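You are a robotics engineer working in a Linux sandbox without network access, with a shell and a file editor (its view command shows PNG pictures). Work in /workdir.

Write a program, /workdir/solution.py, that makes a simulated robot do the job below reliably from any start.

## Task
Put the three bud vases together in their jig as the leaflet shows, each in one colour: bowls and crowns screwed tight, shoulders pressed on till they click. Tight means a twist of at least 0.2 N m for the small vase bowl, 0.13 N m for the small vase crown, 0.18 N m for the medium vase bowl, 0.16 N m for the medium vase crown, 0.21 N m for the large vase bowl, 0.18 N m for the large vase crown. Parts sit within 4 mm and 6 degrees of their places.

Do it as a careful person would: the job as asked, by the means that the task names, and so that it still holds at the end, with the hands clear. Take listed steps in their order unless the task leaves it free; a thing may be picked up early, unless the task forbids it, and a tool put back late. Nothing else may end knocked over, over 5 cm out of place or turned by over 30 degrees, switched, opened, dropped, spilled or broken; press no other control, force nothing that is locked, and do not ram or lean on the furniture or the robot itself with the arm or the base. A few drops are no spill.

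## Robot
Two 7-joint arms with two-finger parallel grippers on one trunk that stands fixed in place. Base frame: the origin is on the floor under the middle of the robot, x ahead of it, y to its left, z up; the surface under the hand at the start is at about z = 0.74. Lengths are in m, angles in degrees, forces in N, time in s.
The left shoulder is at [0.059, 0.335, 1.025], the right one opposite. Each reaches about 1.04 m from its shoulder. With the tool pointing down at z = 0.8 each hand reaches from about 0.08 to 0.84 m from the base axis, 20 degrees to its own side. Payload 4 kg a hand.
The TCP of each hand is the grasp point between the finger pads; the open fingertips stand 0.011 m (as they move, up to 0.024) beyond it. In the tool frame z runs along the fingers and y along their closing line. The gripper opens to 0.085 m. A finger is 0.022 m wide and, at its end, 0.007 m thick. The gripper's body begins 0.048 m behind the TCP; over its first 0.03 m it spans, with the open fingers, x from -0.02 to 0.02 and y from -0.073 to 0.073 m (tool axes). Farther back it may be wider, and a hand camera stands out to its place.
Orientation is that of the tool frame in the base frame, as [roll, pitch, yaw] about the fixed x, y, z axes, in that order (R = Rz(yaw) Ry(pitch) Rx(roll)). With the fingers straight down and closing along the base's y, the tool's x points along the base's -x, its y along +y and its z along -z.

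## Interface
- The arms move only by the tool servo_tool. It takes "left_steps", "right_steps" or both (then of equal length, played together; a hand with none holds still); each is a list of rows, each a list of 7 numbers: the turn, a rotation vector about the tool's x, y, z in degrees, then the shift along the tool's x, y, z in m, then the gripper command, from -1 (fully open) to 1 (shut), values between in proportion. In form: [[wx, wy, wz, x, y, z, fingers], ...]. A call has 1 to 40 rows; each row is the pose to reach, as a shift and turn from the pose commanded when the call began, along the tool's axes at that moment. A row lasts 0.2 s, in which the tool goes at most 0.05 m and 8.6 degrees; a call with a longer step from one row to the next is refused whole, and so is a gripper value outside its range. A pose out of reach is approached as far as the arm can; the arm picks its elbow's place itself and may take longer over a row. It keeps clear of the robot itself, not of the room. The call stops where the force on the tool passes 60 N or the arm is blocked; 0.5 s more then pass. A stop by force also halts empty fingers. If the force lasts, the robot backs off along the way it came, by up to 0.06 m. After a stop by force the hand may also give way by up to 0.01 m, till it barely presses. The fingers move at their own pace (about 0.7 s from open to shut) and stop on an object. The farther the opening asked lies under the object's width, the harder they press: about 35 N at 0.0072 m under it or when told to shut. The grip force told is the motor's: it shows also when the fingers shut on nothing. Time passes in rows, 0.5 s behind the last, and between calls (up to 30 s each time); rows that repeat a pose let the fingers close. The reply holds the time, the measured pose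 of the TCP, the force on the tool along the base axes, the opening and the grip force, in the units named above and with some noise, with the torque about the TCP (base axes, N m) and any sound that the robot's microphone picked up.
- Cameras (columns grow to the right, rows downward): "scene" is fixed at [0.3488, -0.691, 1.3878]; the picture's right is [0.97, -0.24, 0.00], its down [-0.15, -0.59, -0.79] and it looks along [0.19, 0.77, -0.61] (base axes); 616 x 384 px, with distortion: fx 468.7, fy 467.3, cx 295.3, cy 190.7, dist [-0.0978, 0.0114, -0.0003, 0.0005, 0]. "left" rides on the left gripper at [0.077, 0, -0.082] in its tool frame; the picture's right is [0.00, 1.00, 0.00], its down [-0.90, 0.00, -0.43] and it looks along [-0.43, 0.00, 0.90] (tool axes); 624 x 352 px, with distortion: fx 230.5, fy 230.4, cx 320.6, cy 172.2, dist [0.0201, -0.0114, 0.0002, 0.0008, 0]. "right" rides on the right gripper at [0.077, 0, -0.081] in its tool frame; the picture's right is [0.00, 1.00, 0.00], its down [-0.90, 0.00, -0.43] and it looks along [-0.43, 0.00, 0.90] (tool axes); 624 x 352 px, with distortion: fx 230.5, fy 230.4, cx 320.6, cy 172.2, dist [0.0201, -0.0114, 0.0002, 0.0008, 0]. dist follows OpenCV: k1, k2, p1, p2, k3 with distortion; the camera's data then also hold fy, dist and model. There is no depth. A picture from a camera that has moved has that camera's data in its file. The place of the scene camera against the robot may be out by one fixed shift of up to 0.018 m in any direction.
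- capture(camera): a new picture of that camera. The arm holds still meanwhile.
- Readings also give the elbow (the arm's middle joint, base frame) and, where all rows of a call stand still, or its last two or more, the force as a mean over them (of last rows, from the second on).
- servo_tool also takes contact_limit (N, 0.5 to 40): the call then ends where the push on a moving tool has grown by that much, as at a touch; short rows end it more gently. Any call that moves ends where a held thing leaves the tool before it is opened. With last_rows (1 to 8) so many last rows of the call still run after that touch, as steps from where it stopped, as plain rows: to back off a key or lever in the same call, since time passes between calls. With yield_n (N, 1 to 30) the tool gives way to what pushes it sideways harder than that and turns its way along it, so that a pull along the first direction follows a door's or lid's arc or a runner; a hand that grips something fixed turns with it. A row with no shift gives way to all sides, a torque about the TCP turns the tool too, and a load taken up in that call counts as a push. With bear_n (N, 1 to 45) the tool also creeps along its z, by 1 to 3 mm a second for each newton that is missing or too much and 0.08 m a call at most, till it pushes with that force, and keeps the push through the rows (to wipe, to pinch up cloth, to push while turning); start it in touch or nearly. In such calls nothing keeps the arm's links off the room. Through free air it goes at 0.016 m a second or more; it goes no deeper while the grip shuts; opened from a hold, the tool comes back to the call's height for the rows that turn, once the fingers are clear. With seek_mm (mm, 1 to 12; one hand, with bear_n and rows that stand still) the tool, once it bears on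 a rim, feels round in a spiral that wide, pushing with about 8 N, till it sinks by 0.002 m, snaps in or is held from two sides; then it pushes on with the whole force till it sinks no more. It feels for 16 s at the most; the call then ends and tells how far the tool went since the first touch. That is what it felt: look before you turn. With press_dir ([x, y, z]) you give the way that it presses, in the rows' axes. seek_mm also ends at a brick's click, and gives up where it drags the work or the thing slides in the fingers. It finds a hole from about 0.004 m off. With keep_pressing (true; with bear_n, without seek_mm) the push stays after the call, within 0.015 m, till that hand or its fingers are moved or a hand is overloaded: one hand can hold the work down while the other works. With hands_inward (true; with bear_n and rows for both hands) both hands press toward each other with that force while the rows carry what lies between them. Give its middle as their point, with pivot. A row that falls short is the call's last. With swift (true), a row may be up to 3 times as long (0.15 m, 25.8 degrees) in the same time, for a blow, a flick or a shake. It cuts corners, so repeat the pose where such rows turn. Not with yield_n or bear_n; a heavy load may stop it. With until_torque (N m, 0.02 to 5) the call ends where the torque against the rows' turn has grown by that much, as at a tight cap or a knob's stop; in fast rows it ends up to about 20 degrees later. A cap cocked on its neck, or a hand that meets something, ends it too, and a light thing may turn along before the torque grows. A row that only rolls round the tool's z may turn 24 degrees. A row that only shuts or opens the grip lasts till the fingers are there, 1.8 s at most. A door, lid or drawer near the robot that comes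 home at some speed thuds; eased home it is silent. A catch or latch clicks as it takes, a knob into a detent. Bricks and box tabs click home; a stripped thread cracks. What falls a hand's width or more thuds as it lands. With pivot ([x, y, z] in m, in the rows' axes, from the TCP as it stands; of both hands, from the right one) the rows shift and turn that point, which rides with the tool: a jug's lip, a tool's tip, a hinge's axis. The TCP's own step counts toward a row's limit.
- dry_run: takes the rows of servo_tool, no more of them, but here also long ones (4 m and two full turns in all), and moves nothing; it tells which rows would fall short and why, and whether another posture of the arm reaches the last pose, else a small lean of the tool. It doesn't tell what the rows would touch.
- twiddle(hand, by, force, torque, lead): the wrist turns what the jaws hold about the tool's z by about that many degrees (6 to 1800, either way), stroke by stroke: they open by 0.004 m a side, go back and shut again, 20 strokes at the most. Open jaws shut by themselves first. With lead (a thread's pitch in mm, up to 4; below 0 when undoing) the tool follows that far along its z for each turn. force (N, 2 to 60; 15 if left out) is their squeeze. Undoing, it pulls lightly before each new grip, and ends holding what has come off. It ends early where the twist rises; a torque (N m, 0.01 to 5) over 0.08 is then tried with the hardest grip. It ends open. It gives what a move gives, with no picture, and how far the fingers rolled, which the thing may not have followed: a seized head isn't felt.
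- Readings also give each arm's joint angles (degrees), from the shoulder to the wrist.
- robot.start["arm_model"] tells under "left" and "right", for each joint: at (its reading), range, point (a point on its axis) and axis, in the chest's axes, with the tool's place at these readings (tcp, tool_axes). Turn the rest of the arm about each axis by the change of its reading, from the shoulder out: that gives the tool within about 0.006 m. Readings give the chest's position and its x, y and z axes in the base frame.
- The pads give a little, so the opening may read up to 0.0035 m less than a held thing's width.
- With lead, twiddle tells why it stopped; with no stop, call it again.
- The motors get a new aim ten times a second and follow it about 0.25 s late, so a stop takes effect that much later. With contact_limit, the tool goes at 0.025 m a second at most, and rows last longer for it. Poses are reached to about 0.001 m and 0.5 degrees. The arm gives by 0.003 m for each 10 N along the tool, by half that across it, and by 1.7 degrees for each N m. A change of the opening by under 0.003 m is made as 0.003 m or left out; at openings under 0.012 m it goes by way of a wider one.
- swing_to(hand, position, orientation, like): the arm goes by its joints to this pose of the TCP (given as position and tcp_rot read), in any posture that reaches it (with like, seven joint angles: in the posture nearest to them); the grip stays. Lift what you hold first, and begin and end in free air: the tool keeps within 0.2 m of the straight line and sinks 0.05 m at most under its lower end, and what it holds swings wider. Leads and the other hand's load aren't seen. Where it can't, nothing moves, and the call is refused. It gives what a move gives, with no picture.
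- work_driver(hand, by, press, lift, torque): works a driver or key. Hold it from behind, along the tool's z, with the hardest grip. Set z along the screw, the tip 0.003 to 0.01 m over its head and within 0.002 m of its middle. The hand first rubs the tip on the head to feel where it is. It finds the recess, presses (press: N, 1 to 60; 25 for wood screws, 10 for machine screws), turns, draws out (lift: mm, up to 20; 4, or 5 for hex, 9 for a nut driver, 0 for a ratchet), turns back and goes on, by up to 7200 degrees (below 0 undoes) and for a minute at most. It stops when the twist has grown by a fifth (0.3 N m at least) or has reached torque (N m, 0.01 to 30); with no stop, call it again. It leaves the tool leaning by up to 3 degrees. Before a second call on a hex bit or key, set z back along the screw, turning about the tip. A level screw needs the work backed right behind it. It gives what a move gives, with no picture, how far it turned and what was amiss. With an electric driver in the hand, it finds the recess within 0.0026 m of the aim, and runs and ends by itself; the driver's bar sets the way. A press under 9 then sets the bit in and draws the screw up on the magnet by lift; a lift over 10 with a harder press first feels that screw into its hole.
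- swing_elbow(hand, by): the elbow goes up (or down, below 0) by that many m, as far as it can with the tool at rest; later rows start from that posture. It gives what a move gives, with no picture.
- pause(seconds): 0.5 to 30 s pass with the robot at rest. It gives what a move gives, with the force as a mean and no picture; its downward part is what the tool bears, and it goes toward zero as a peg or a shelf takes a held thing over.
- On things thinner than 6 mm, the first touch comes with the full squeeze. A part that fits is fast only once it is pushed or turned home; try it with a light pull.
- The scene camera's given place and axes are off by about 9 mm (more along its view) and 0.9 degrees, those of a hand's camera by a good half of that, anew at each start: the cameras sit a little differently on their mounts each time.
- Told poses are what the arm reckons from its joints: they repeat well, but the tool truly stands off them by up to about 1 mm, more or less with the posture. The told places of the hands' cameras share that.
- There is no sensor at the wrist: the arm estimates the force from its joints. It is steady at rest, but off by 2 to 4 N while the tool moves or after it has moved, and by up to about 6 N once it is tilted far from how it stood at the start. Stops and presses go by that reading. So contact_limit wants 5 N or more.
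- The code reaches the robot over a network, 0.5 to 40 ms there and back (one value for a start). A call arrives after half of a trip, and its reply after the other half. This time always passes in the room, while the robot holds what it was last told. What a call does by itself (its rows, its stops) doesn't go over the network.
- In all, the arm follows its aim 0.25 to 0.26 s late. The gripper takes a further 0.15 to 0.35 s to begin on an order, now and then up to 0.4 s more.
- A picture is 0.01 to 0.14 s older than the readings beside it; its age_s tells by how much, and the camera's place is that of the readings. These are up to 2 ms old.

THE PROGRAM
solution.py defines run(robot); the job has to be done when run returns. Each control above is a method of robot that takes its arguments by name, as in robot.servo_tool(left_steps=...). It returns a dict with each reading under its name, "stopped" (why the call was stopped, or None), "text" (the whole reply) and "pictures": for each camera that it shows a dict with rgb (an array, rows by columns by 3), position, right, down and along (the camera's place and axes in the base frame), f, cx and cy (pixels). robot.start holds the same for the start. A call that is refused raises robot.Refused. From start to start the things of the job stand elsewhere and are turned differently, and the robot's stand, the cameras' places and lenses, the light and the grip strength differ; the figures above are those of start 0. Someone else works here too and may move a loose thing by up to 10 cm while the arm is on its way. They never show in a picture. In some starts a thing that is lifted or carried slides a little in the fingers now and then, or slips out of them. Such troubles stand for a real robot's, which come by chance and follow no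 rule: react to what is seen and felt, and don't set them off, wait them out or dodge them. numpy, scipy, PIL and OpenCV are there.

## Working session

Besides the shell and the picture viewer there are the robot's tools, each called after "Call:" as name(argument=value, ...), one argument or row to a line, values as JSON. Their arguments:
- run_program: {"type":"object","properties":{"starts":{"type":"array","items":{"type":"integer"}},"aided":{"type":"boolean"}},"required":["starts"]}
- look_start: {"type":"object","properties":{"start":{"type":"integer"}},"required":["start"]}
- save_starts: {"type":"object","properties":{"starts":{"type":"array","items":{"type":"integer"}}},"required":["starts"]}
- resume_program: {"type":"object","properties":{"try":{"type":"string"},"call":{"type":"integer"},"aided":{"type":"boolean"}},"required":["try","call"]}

Start 0 reads:
time_s: 0.0
left_position: [0.4899, 0.2355, 1.0153]
left_tcp_rot: [-180.0, 0.0, 180.0]
left_force: [0.0, 0.0, 0.0]
left_torque: [0.0, 0.0, 0.0]
left_gripper_width: 0.0853
left_grasp_force: 0.1
left_joint angles: [-8.8, 22.5, -30.5, 87.5, 11.7, 73.1, 156.8]
left_elbow: [0.2149, 0.3601, 1.415]
right_position: [0.4972, -0.2209, 1.0354]
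right_tcp_rot: [180.0, 0.1, 179.9]
right_force: [0.0, 0.0, 0.0]
right_torque: [0.0, 0.0, 0.0]
right_gripper_width: 0.0853
right_grasp_force: 0.1
right_joint angles: [-22.9, 32.4, -62.6, 82.3, 28.7, 82.4, 140.4]
right_elbow: [0.2599, -0.424, 1.3829]
chest position: [-0.0, -0.0001, 1.0248]
chest axes: [[1.0, -0.0002, 0.0], [0.0002, 1.0, 0.0], [0.0, 0.0, 1.0]]
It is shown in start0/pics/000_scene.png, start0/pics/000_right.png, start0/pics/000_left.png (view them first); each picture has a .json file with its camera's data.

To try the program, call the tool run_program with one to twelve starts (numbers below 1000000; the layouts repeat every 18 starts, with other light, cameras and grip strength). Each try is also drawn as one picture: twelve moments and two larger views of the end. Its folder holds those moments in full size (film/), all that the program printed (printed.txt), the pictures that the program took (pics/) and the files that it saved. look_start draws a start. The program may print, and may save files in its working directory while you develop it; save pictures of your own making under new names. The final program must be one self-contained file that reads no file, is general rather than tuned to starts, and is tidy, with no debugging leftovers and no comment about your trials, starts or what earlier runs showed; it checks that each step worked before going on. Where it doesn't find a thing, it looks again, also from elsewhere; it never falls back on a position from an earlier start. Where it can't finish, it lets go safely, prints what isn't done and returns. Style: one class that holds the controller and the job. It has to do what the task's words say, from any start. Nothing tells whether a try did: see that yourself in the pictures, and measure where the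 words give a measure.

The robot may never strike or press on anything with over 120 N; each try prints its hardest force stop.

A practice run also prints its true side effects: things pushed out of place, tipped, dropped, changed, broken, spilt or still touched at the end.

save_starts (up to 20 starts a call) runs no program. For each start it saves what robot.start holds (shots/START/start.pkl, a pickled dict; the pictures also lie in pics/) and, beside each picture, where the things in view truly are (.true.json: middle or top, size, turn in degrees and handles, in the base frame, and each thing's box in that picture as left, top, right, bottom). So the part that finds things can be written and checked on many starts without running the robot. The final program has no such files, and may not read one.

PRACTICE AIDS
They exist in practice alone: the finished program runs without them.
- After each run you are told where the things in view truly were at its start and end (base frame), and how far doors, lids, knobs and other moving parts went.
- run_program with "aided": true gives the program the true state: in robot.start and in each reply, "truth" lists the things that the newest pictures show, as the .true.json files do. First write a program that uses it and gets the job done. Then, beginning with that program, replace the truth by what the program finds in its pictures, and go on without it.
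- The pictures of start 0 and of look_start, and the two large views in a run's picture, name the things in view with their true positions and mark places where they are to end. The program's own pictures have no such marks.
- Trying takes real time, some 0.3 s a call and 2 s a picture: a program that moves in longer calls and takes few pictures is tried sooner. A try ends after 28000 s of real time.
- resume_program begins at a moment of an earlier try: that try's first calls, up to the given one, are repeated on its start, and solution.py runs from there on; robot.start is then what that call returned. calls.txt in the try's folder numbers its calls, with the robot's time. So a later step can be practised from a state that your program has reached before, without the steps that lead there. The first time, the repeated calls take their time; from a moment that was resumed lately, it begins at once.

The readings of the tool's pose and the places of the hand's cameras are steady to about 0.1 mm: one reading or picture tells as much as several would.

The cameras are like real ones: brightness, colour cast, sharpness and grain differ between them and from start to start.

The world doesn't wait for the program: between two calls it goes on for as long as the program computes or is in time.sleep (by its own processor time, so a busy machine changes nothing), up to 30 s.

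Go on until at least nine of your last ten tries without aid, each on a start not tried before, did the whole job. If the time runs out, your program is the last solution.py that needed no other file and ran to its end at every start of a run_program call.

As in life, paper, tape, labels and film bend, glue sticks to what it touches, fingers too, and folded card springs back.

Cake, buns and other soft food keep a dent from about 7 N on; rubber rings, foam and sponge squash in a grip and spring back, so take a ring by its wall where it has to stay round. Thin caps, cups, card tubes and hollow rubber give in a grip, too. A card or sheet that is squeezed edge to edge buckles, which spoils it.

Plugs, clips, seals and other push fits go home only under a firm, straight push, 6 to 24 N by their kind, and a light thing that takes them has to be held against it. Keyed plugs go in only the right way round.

```bash
cd /workdir && ls -laR . | head -50 && nproc && free -g && python3 -c "import cv2, scipy, numpy; print(cv2.__version__, scipy.__version__, numpy.__version__)" && for f in start0/pics/*.json; do echo $f; cat $f; echo; done
```

```text
.:
total 16
drwxr-xr-x  4 agent agent 4096 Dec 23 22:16 .
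drwxr-xr-x 22 root  root  4096 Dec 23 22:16 ..
drwxr-xr-x  2 agent agent 4096 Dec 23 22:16 pics
drwxr-xr-x  3 agent agent 4096 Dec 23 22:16 start0

./pics:
total 8
drwxr-xr-x 2 agent agent 4096 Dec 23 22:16 .
drwxr-xr-x 4 agent agent 4096 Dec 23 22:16 ..

./start0:
total 12
drwxr-xr-x 3 agent agent 4096 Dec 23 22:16 .
drwxr-xr-x 4 agent agent 4096 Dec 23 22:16 ..
drwxr-xr-x 2 agent agent 4096 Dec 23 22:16 pics

./start0/pics:
total 1008
drwxr-xr-x 2 agent agent   4096 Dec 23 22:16 .
drwxr-xr-x 3 agent agent   4096 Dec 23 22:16 ..
-rw-r--r-- 1 agent agent    275 Jan  1  1970 000_left.json
-rw-r--r-- 1 agent agent 317498 Jan  1  1970 000_left.png
-rw-r--r-- 1 agent agent    275 Jan  1  1970 000_right.json
-rw-r--r-- 1 agent agent 300068 Jan  1  1970 000_right.png
-rw-r--r-- 1 agent agent    274 Jan  1  1970 000_scene.json
-rw-r--r-- 1 agent agent 386598 Jan  1  1970 000_scene.png
2
               total        used        free      shared  buff/cache   available
Mem:               3           0           3           0           0           3
Swap:              0           0           0
4.12.0 1.16.1 2.3.5
start0/pics/000_left.json
{"position": [0.4124, 0.2356, 1.0966], "right": [0.0015, 1.0, -0.0002], "down": [0.9032, -0.0013, 0.4291], "along": [0.4291, -0.0008, -0.9032], "f": 230.5, "cx": 320.6, "cy": 172.2, "fy": 230.4, "dist": [0.0201, -0.0114, 0.0002, 0.0008, 0], "model": "radial", "age_s": 0.024}
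start0/pics/000_right.json
{"position": [0.4199, -0.2206, 1.1173], "right": [0.0022, 1.0, 0.0009], "down": [0.9027, -0.0023, 0.4303], "along": [0.4303, -0.0001, -0.9027], "f": 230.5, "cx": 320.6, "cy": 172.2, "fy": 230.4, "dist": [0.0201, -0.0114, 0.0002, 0.0008, 0], "model": "radial", "age_s": 0.037}
start0/pics/000_scene.json
{"position": [0.3488, -0.691, 1.3878], "right": [0.97, -0.2431, 0.0], "down": [-0.1486, -0.593, -0.7914], "along": [0.1924, 0.7677, -0.6113], "f": 468.7, "cx": 295.3, "cy": 190.7, "fy": 467.3, "dist": [-0.0978, 0.0114, -0.0003, 0.0005, 0], "model": "radial", "age_s": 0.086}
```

View /workdir/start0/pics/000_scene.png

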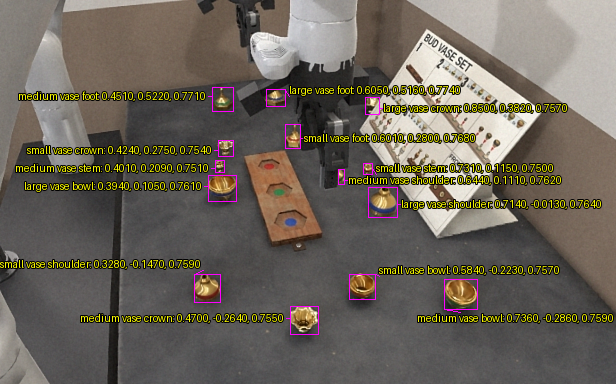

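View /workdir/start0/pics/000_right.png

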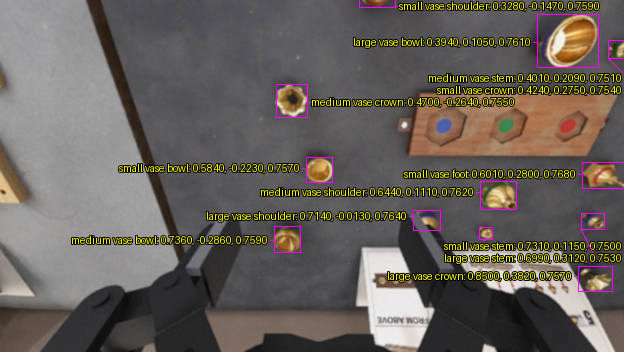

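View /workdir/start0/pics/000_left.png

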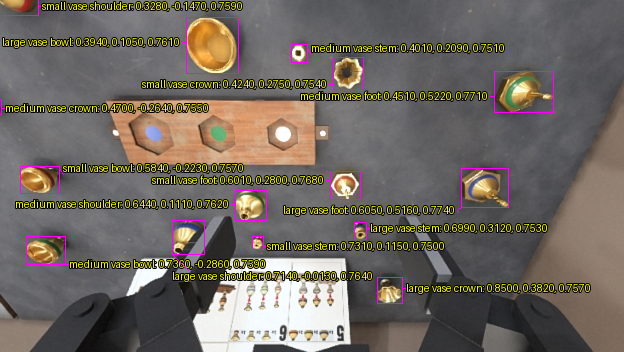

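Call:
save_starts(
  starts=[0,1,2,3,4,5,6,7,8,9,10,11,12,13,14,15,16,17],
)

```text
shots/0: start.pkl, pics/000_scene.true.json, pics/000_right.true.json, pics/000_left.true.json
shots/1: start.pkl, pics/000_scene.true.json, pics/000_right.true.json, pics/000_left.true.json
shots/2: start.pkl, pics/000_scene.true.json, pics/000_right.true.json, pics/000_left.true.json
shots/3: start.pkl, pics/000_scene.true.json, pics/000_right.true.json, pics/000_left.true.json
shots/4: start.pkl, pics/000_scene.true.json, pics/000_right.true.json, pics/000_left.true.json
shots/5: start.pkl, pics/000_scene.true.json, pics/000_right.true.json, pics/000_left.true.json
shots/6: start.pkl, pics/000_scene.true.json, pics/000_right.true.json, pics/000_left.true.json
shots/7: start.pkl, pics/000_scene.true.json, pics/000_right.true.json, pics/000_left.true.json
shots/8: start.pkl, pics/000_scene.true.json, pics/000_right.true.json, pics/000_left.true.json
shots/9: start.pkl, pics/000_scene.true.json, pics/000_right.true.json, pics/000_left.true.json
shots/10: start.pkl, pics/000_scene.true.json, pics/000_right.true.json, pics/000_left.true.json
shots/11: start.pkl, pics/000_scene.true.json, pics/000_right.true.json, pics/000_left.true.json
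shots/12: start.pkl, pics/000_scene.true.json, pics/000_right.true.json, pics/000_left.true.json
shots/13: start.pkl, pics/000_scene.true.json, pics/000_right.true.json, pics/000_left.true.json
shots/14: start.pkl, pics/000_scene.true.json, pics/000_right.true.json, pics/000_left.true.json
shots/15: start.pkl, pics/000_scene.true.json, pics/000_right.true.json, pics/000_left.true.json
shots/16: start.pkl, pics/000_scene.true.json, pics/000_right.true.json, pics/000_left.true.json
shots/17: start.pkl, pics/000_scene.true.json, pics/000_right.true.json, pics/000_left.true.json
```

```bash
cd /workdir && ls shots/0 shots/0/pics && cat shots/0/pics/000_scene.true.json && python3 -c "
import pickle
d=pickle.load(open('shots/0/start.pkl','rb'))
for k,v in d.items():
    if k=='pictures':
        for c,p in v.items(): print(c,{a:(b if a!='rgb' else b.shape) for a,b in p.items()})
    else: print(k,v)
"
```

```text
shots/0:
pics
start.pkl

shots/0/pics:
000_left.json
000_left.png
000_left.true.json
000_right.json
000_right.png
000_right.true.json
000_scene.json
000_scene.png
000_scene.true.json
{"time_s": 0.0, "things": [{"name": "small vase foot", "centre": [0.601, 0.28, 0.768], "size": [0.043, 0.049, 0.055], "yaw": -175.0, "tilt": 0, "foot_top_z": [0.74, 0.795], "box": [285, 124, 300, 148]}, {"name": "small vase stem", "centre": [0.731, 0.115, 0.75], "size": [0.02, 0.02, 0.019], "yaw": -30.0, "tilt": 0, "foot_top_z": [0.74, 0.759], "box": [363, 163, 372, 174]}, {"name": "medium vase foot", "centre": [0.451, 0.522, 0.771], "size": [0.05, 0.058, 0.061], "yaw": 143.0, "tilt": 0, "foot_top_z": [0.74, 0.801], "box": [212, 87, 233, 111]}, {"name": "medium vase stem", "centre": [0.401, 0.209, 0.751], "size": [0.021, 0.021, 0.023], "yaw": -35.0, "tilt": 0, "foot_top_z": [0.74, 0.763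], "box": [215, 160, 224, 172]}, {"name": "large vase foot", "centre": [0.605, 0.516, 0.774], "size": [0.057, 0.066, 0.068], "yaw": 167.0, "tilt": 0, "foot_top_z": [0.74, 0.808], "box": [266, 89, 285, 106]}, {"name": "large vase stem", "centre": [0.699, 0.312, 0.753], "size": [0.023, 0.023, 0.026], "yaw": -122.0, "tilt": 0, "foot_top_z": [0.74, 0.766]}, {"name": "small vase bowl", "centre": [0.584, -0.223, 0.757], "size": [0.044, 0.044, 0.034], "yaw": -63.0, "tilt": 0, "foot_top_z": [0.74, 0.774], "box": [349, 274, 375, 299]}, {"name": "small vase shoulder", "centre": [0.328, -0.147, 0.759], "size": [0.045, 0.045, 0.039], "yaw": 110.0, "tilt": 0, "foot_top_z": [0.74, 0.779], "box": [194, 274, 220, 302]}, {"name": "small vase crown", "centre": [0.424, 0.275, 0.754], "size": [0.037, 0.037, 0.027], "yaw": -124.0, "tilt": 0, "foot_top_z": [0.74, 0.767], "box": [218, 140, 233, 156]}, {"name": "medium vase bowl", "centre": [0.736, -0.286, 0.759], "size": [0.052, 0.052, 0.038], "yaw": -36.0, "tilt": 0, "foot_top_z": [0.74, 0.778], "box": [444, 279, 477, 309]}, {"name": "medium vase shoulder", "centre": [0.644, 0.111, 0.762], "size": [0.053, 0.053, 0.044], "yaw": -32.0, "tilt": 0, "foot_top_z": [0.74, 0.784], "box": [338, 169, 344, 184]}, {"name": "medium vase crown", "centre": [0.47, -0.264, 0.755], "size": [0.043, 0.043, 0.03], "yaw": 97.0, "tilt": 0, "foot_top_z": [0.74, 0.77], "box": [290, 306, 318, 334]}, {"name": "large vase bowl", "centre": [0.394, 0.105, 0.761], "size": [0.06, 0.06, 0.043], "yaw": -100.0, "tilt": 0, "foot_top_z": [0.74, 0.783], "box": [208, 175, 236, 201]}, {"name": "large vase shoulder", "centre": [0.714, -0.013, 0.764], "size": [0.06, 0.06, 0.048], "yaw": 160.0, "tilt": 0, "foot_top_z": [0.74, 0.789], "box": [368, 187, 397, 217]}, {"name": "large vase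 crown", "centre": [0.85, 0.382, 0.757], "size": [0.05, 0.05, 0.034], "yaw": -146.0, "tilt": 0, "foot_top_z": [0.74, 0.774], "box": [365, 97, 379, 114]}]}stopped None
text time_s: 0.0
left_position: [0.4899, 0.2355, 1.0153]
left_tcp_rot: [-180.0, 0.0, 180.0]
left_force: [0.0, 0.0, 0.0]
left_torque: [0.0, 0.0, 0.0]
left_gripper_width: 0.0853
left_grasp_force: 0.1
left_joint angles: [-8.8, 22.5, -30.5, 87.5, 11.7, 73.1, 156.8]
left_elbow: [0.2149, 0.3601, 1.415]
right_position: [0.4972, -0.2209, 1.0354]
right_tcp_rot: [180.0, 0.1, 179.9]
right_force: [0.0, 0.0, 0.0]
right_torque: [0.0, 0.0, 0.0]
right_gripper_width: 0.0853
right_grasp_force: 0.1
right_joint angles: [-22.9, 32.4, -62.6, 82.3, 28.7, 82.4, 140.4]
right_elbow: [0.2599, -0.424, 1.3829]
chest position: [-0.0, -0.0001, 1.0248]
chest axes: [[1.0, -0.0002, 0.0], [0.0002, 1.0, 0.0], [0.0, 0.0, 1.0]]
time_s 0.0
left_position [0.4899, 0.2355, 1.0153]
left_tcp_rot [-180.0, 0.0, 180.0]
left_force [0.0, 0.0, 0.0]
left_torque [0.0, 0.0, 0.0]
left_gripper_width 0.0853
left_grasp_force 0.1
left_joint angles [-8.8, 22.5, -30.5, 87.5, 11.7, 73.1, 156.8]
left_elbow [0.2149, 0.3601, 1.415]
right_position [0.4972, -0.2209, 1.0354]
right_tcp_rot [180.0, 0.1, 179.9]
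right_force [0.0, 0.0, 0.0]
right_torque [0.0, 0.0, 0.0]
right_gripper_width 0.0853
right_grasp_force 0.1
right_joint angles [-22.9, 32.4, -62.6, 82.3, 28.7, 82.4, 140.4]
right_elbow [0.2599, -0.424, 1.3829]
chest position [-0.0, -0.0001, 1.0248]
chest axes [[1.0, -0.0002, 0.0], [0.0002, 1.0, 0.0], [0.0, 0.0, 1.0]]
scene {'position': array([ 0.3488, -0.691 ,  1.3878]), 'right': array([ 0.97  , -0.2431,  0.    ]), 'down': array([-0.1486, -0.593 , -0.7914]), 'along': array([ 0.1924,  0.7677, -0.6113]), 'f': 468.7, 'cx': 295.3, 'cy': 190.7, 'fy': 467.3, 'dist': array([-0.0978,  0.0114, -0.0003,  0.0005,  0.    ]), 'model': 'radial', 'age_s': 0.086, 'rgb': (384, 616, 3)}
right {'position': array([ 0.4199, -0.2206,  1.1173]), 'right': array([2.2e-03, 1.0e+00, 9.0e-04]), 'down': array([ 0.9027, -0.0023,  0.4303]), 'along': array([ 4.303e-01, -1.000e-04, -9.027e-01]), 'f': 230.5, 'cx': 320.6, 'cy': 172.2, 'fy': 230.4, 'dist': array([ 0.0201, -0.0114,  0.0002,  0.0008,  0.    ]), 'model': 'radial', 'age_s': 0.037, 'rgb': (352, 624, 3)}
left {'position': array([0.4124, 0.2356, 1.0966]), 'right': array([ 1.5e-03,  1.0e+00, -2.0e-04]), 'down': array([ 0.9032, -0.0013,  0.4291]), 'along': array([ 4.291e-01, -8.000e-04, -9.032e-01]), 'f': 230.5, 'cx': 320.6, 'cy': 172.2, 'fy': 230.4, 'dist': array([ 0.0201, -0.0114,  0.0002,  0.0008,  0.    ]), 'model': 'radial', 'age_s': 0.024, 'rgb': (352, 624, 3)}
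arm_model {'left': {'at': [-8.78, 22.51, -30.49, 87.54, 11.68, 73.12, 156.83], 'range': [[-175.0, 175.0], [-126.0, 126.0], [-175.0, 175.0], [2.0, 145.0], [-175.0, 175.0], [-117.0, 117.0], [-175.0, 175.0]], 'point': [[0.06, 0.33, -0.1284], [0.0592, 0.3353, 0.0], [0.1378, 0.3539, 0.1943], [0.2153, 0.3603, 0.3899], [0.3965, 0.2759, 0.3307], [0.4897, 0.2358, 0.3], [0.4896, 0.2355, 0.1326]], 'axis': [[0.0, 0.0, -1.0], [-0.1527, 0.9883, 0.0], [0.3784, 0.0585, 0.9238], [0.3316, 0.9232, -0.1942], [0.8797, -0.377, -0.29], [0.3938, 0.9192, -0.0004], [0.0001, -0.0005, -1.0]], 'slides': [False, False, False, False, False, False, False], 'tcp': [0.4896, 0.2354, -0.0095], 'tool_axes': [[-1.0, 0.0004, -0.0001], [0.0004, 1.0, -0.0005], [0.0001, -0.0005, -1.0]]}, 'right': {'at': [-22.93, 32.41, -62.56, 82.26, 28.71, 82.4, 140.37], 'range': [[-175.0, 175.0], [-126.0, 126.0], [-175.0, 175.0], [2.0, 145.0], [-175.0, 175.0], [-117.0, 117.0], [-175.0, 175.0]], 'point': [[0.06, -0.33, -0.1284], [0.0579, -0.335, 0.0], [0.1593, -0.3848, 0.1776], [0.2599, -0.4241, 0.3582], [0.4159, -0.2879, 0.3339], [0.4967, -0.2209, 0.3201], [0.4969, -0.2207, 0.1526]], 'axis': [[0.0, 0.0, 1.0], [0.3897, 0.921, 0.0], [-0.4936, 0.2089, -0.8442], [-0.5104, 0.7164, 0.4757], [-0.7642, -0.6315, 0.1311], [-0.6371, 0.7708, -0.0007], [-0.0014, -0.0002, 1.0]], 'slides': [False, False, False, False, False, False, False], 'tcp': [0.4971, -0.2207, 0.0106], 'tool_axes': [[-1.0, 0.0009, -0.0014], [0.0009, 1.0, 0.0002], [0.0014, 0.0002, -1.0]]}}
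```

```bash
cd /workdir && mkdir -p v && python3 -c "
import cv2,numpy as np
for cam in ['scene','left','right']:
    ims=[cv2.imread(f'shots/{i}/pics/000_{cam}.png') for i in range(18)]
    print([im.shape for im in ims])
ims=[cv2.resize(cv2.imread(f'shots/{i}/pics/000_scene.png'),(616,384)) for i in range(18)]
for k in range(2):
    cv2.imwrite(f'v/scene{k}.png',np.vstack([np.hstack(ims[k*9+r*3:k*9+r*3+3]) for r in range(3)]))
im=cv2.imread('shots/0/pics/000_scene.png')
cv2.imwrite('v/leaf.png',cv2.resize(im[20:250,350:570],None,fx=5,fy=5,interpolation=cv2.INTER_CUBIC))
"
```

```text
[(384, 616, 3), (384, 616, 3), (384, 616, 3), (384, 616, 3), (384, 616, 3), (384, 616, 3), (384, 616, 3), (384, 616, 3), (384, 616, 3), (384, 616, 3), (384, 616, 3), (384, 616, 3), (384, 616, 3), (384, 616, 3), (384, 616, 3), (384, 616, 3), (384, 616, 3), (384, 616, 3)]
[(352, 624, 3), (352, 624, 3), (352, 624, 3), (352, 624, 3), (352, 624, 3), (352, 624, 3), (352, 624, 3), (352, 624, 3), (352, 624, 3), (352, 624, 3), (352, 624, 3), (352, 624, 3), (352, 624, 3), (352, 624, 3), (352, 624, 3), (352, 624, 3), (352, 624, 3), (352, 624, 3)]
[(352, 624, 3), (352, 624, 3), (352, 624, 3), (352, 624, 3), (352, 624, 3), (352, 624, 3), (352, 624, 3), (352, 624, 3), (352, 624, 3), (352, 624, 3), (352, 624, 3), (352, 624, 3), (352, 624, 3), (352, 624, 3), (352, 624, 3), (352, 624, 3), (352, 624, 3), (352, 624, 3)]
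```

View /workdir/v/scene0.png

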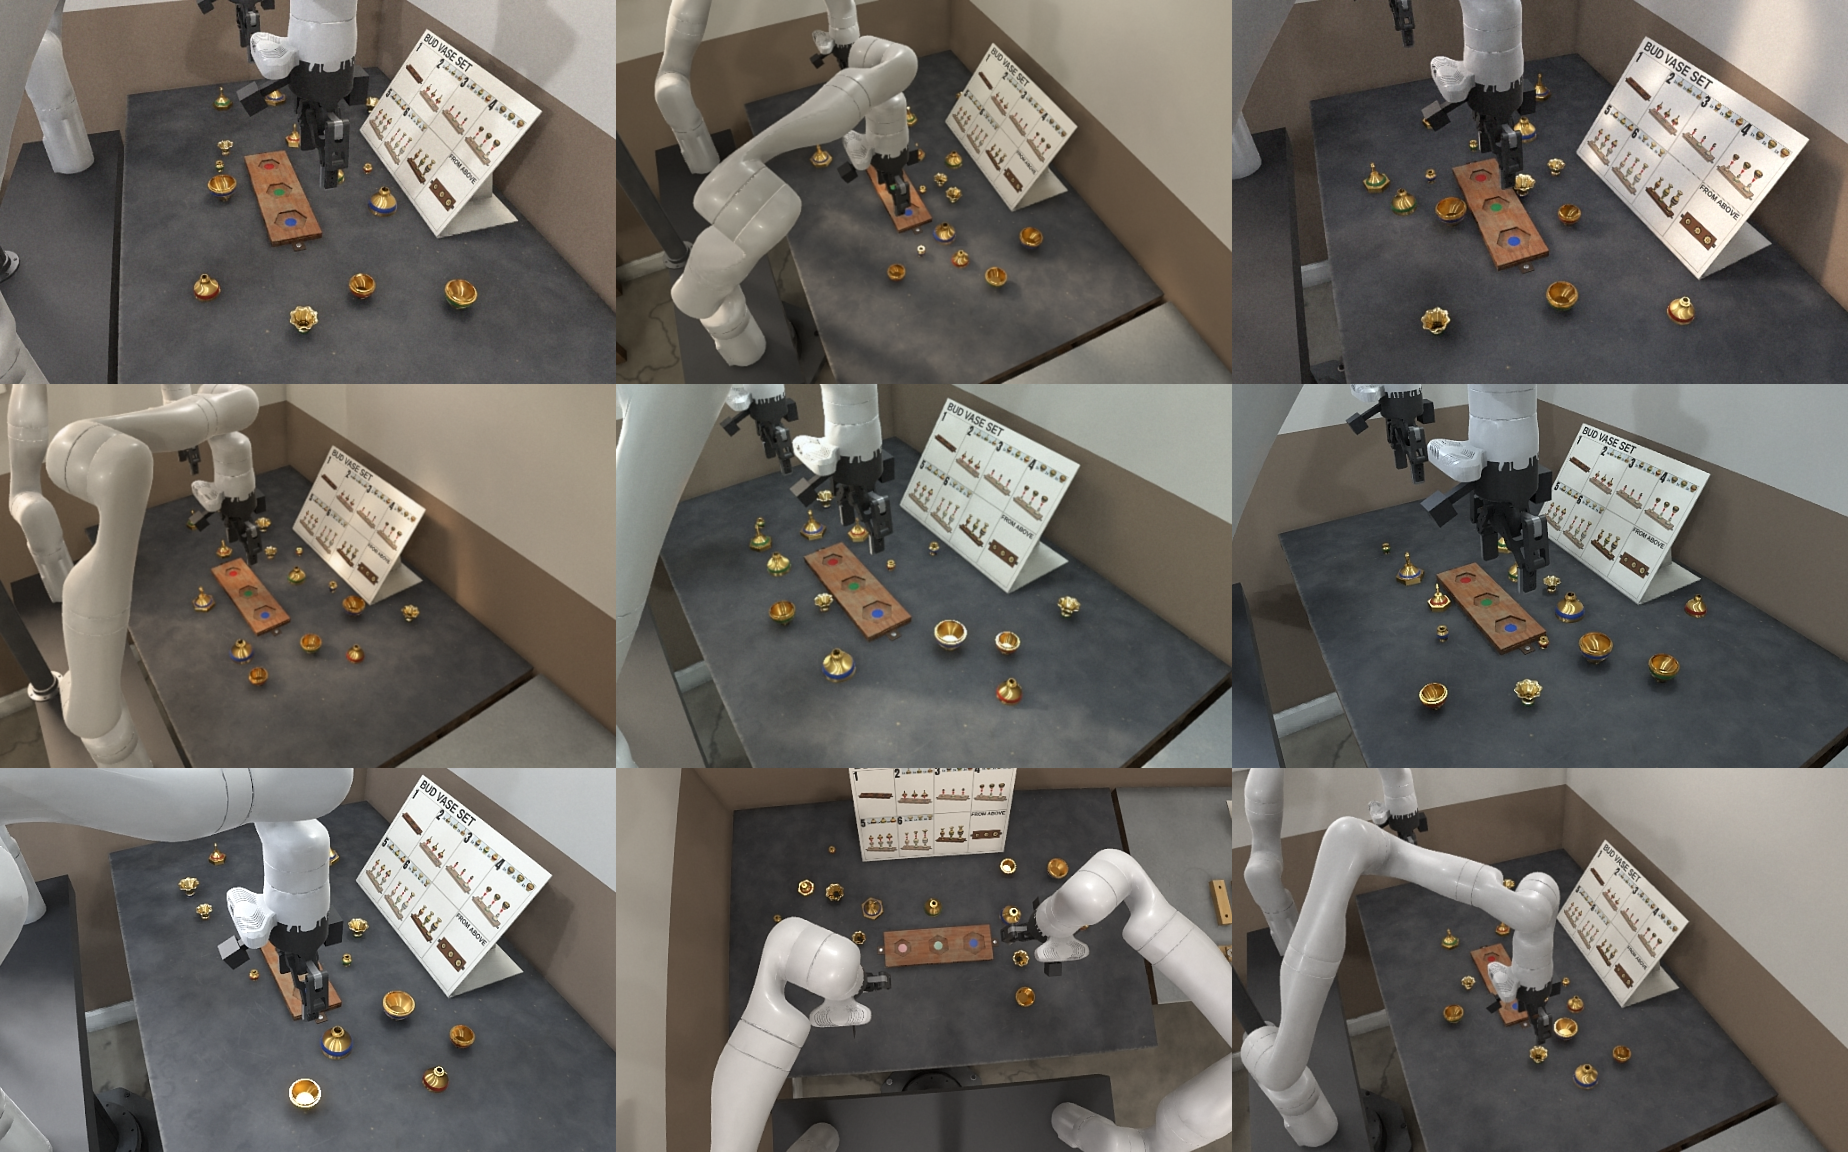

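View /workdir/v/scene1.png

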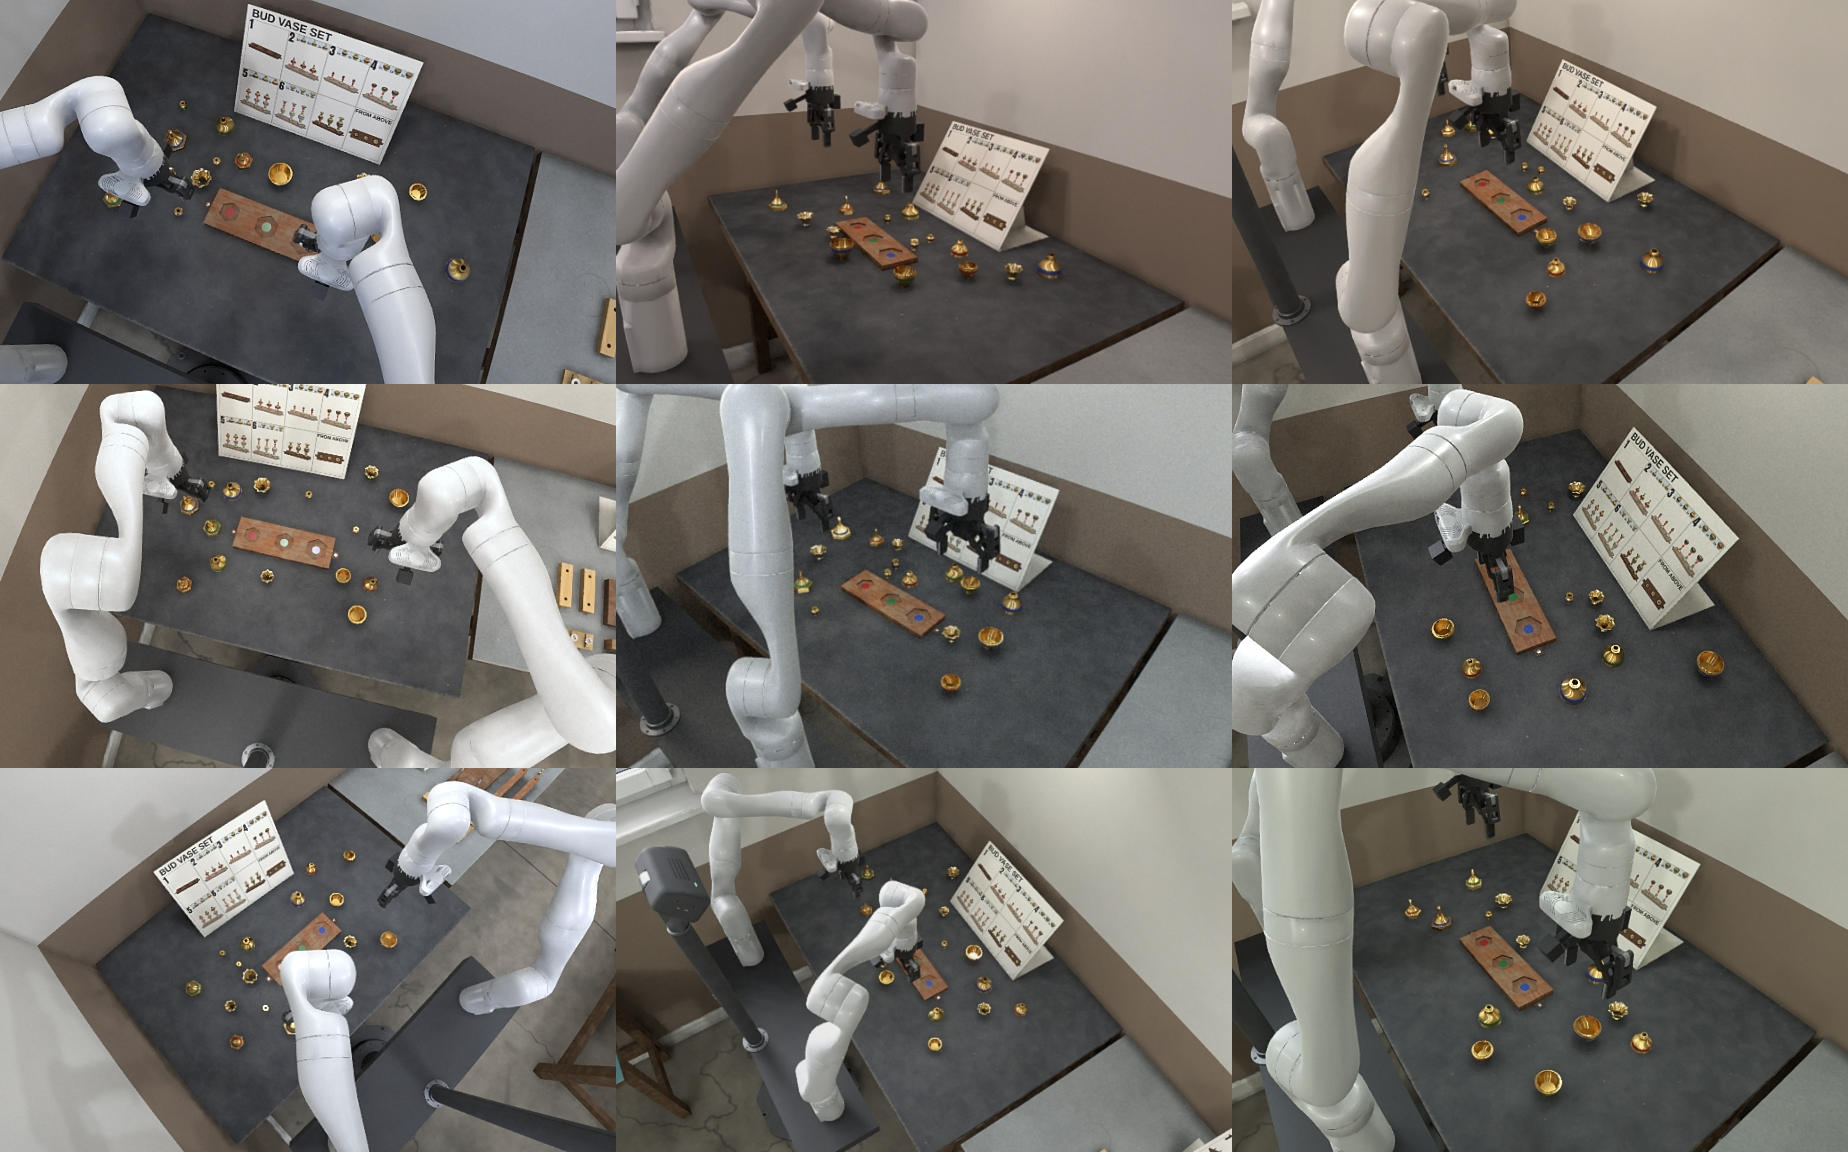

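View /workdir/v/leaf.png

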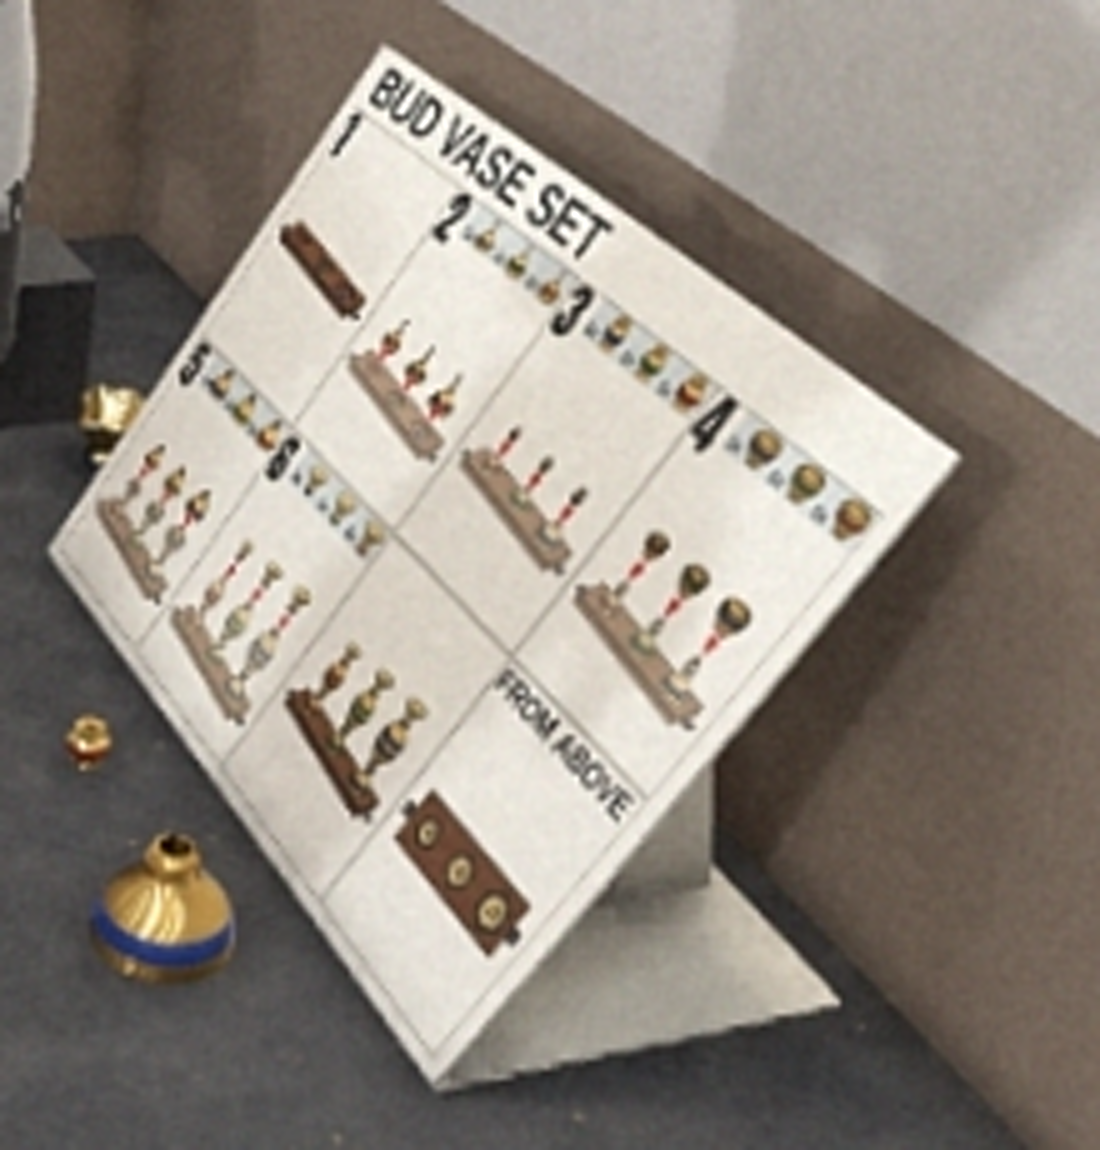

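```bash
cd /workdir && cat > stats.py <<'E'
import json,pickle,numpy as np,cv2
import collections
allp=collections.defaultdict(list)
for i in range(18):
    th={}
    for c in ['scene','left','right']:
        for t in json.load(open(f'shots/{i}/pics/000_{c}.true.json'))['things']: th[t['name']]=t
    d=pickle.load(open(f'shots/{i}/start.pkl','rb'))
    P=np.array([t['centre'][:2] for t in th.values()])
    D=np.linalg.norm(P[:,None]-P[None],axis=2)+np.eye(len(P))
    print(i,len(th),'z',set(t['foot_top_z'][0] for t in th.values()),'tilt',set(t['tilt'] for t in th.values()),'mind %.3f'%D.min(),d['left_position'],d['left_tcp_rot'],d['right_position'],d['right_tcp_rot'],d['chest position'], 'f',d['left']['f'],d['right']['f'])
    for n,t in th.items(): allp[n].append(t['centre']+t['size'])
for n,v in sorted(allp.items()):
    v=np.array(v); print(n,len(v),v.min(0),v.max(0))
E
python3 stats.py; python3 -c "
import cv2,numpy as np
for cam in ['left','right']:
  ims=[cv2.imread(f'shots/{i}/pics/000_{cam}.png') for i in range(18)]
  cv2.imwrite(f'v/{cam}0.png',np.vstack([np.hstack(ims[r*3:r*3+3]) for r in range(4)]))
"
```

```text
Traceback (most recent call last):
  File "/workdir/stats.py", line 11, in <module>
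    print(i,len(th),'z',set(t['foot_top_z'][0] for t in th.values()),'tilt',set(t['tilt'] for t in th.values()),'mind %.3f'%D.min(),d['left_position'],d['left_tcp_rot'],d['right_position'],d['right_tcp_rot'],d['chest position'], 'f',d['left']['f'],d['right']['f'])
                                                                                                                                                                                                                                         ~^^^^^^^^
KeyError: 'left'
```

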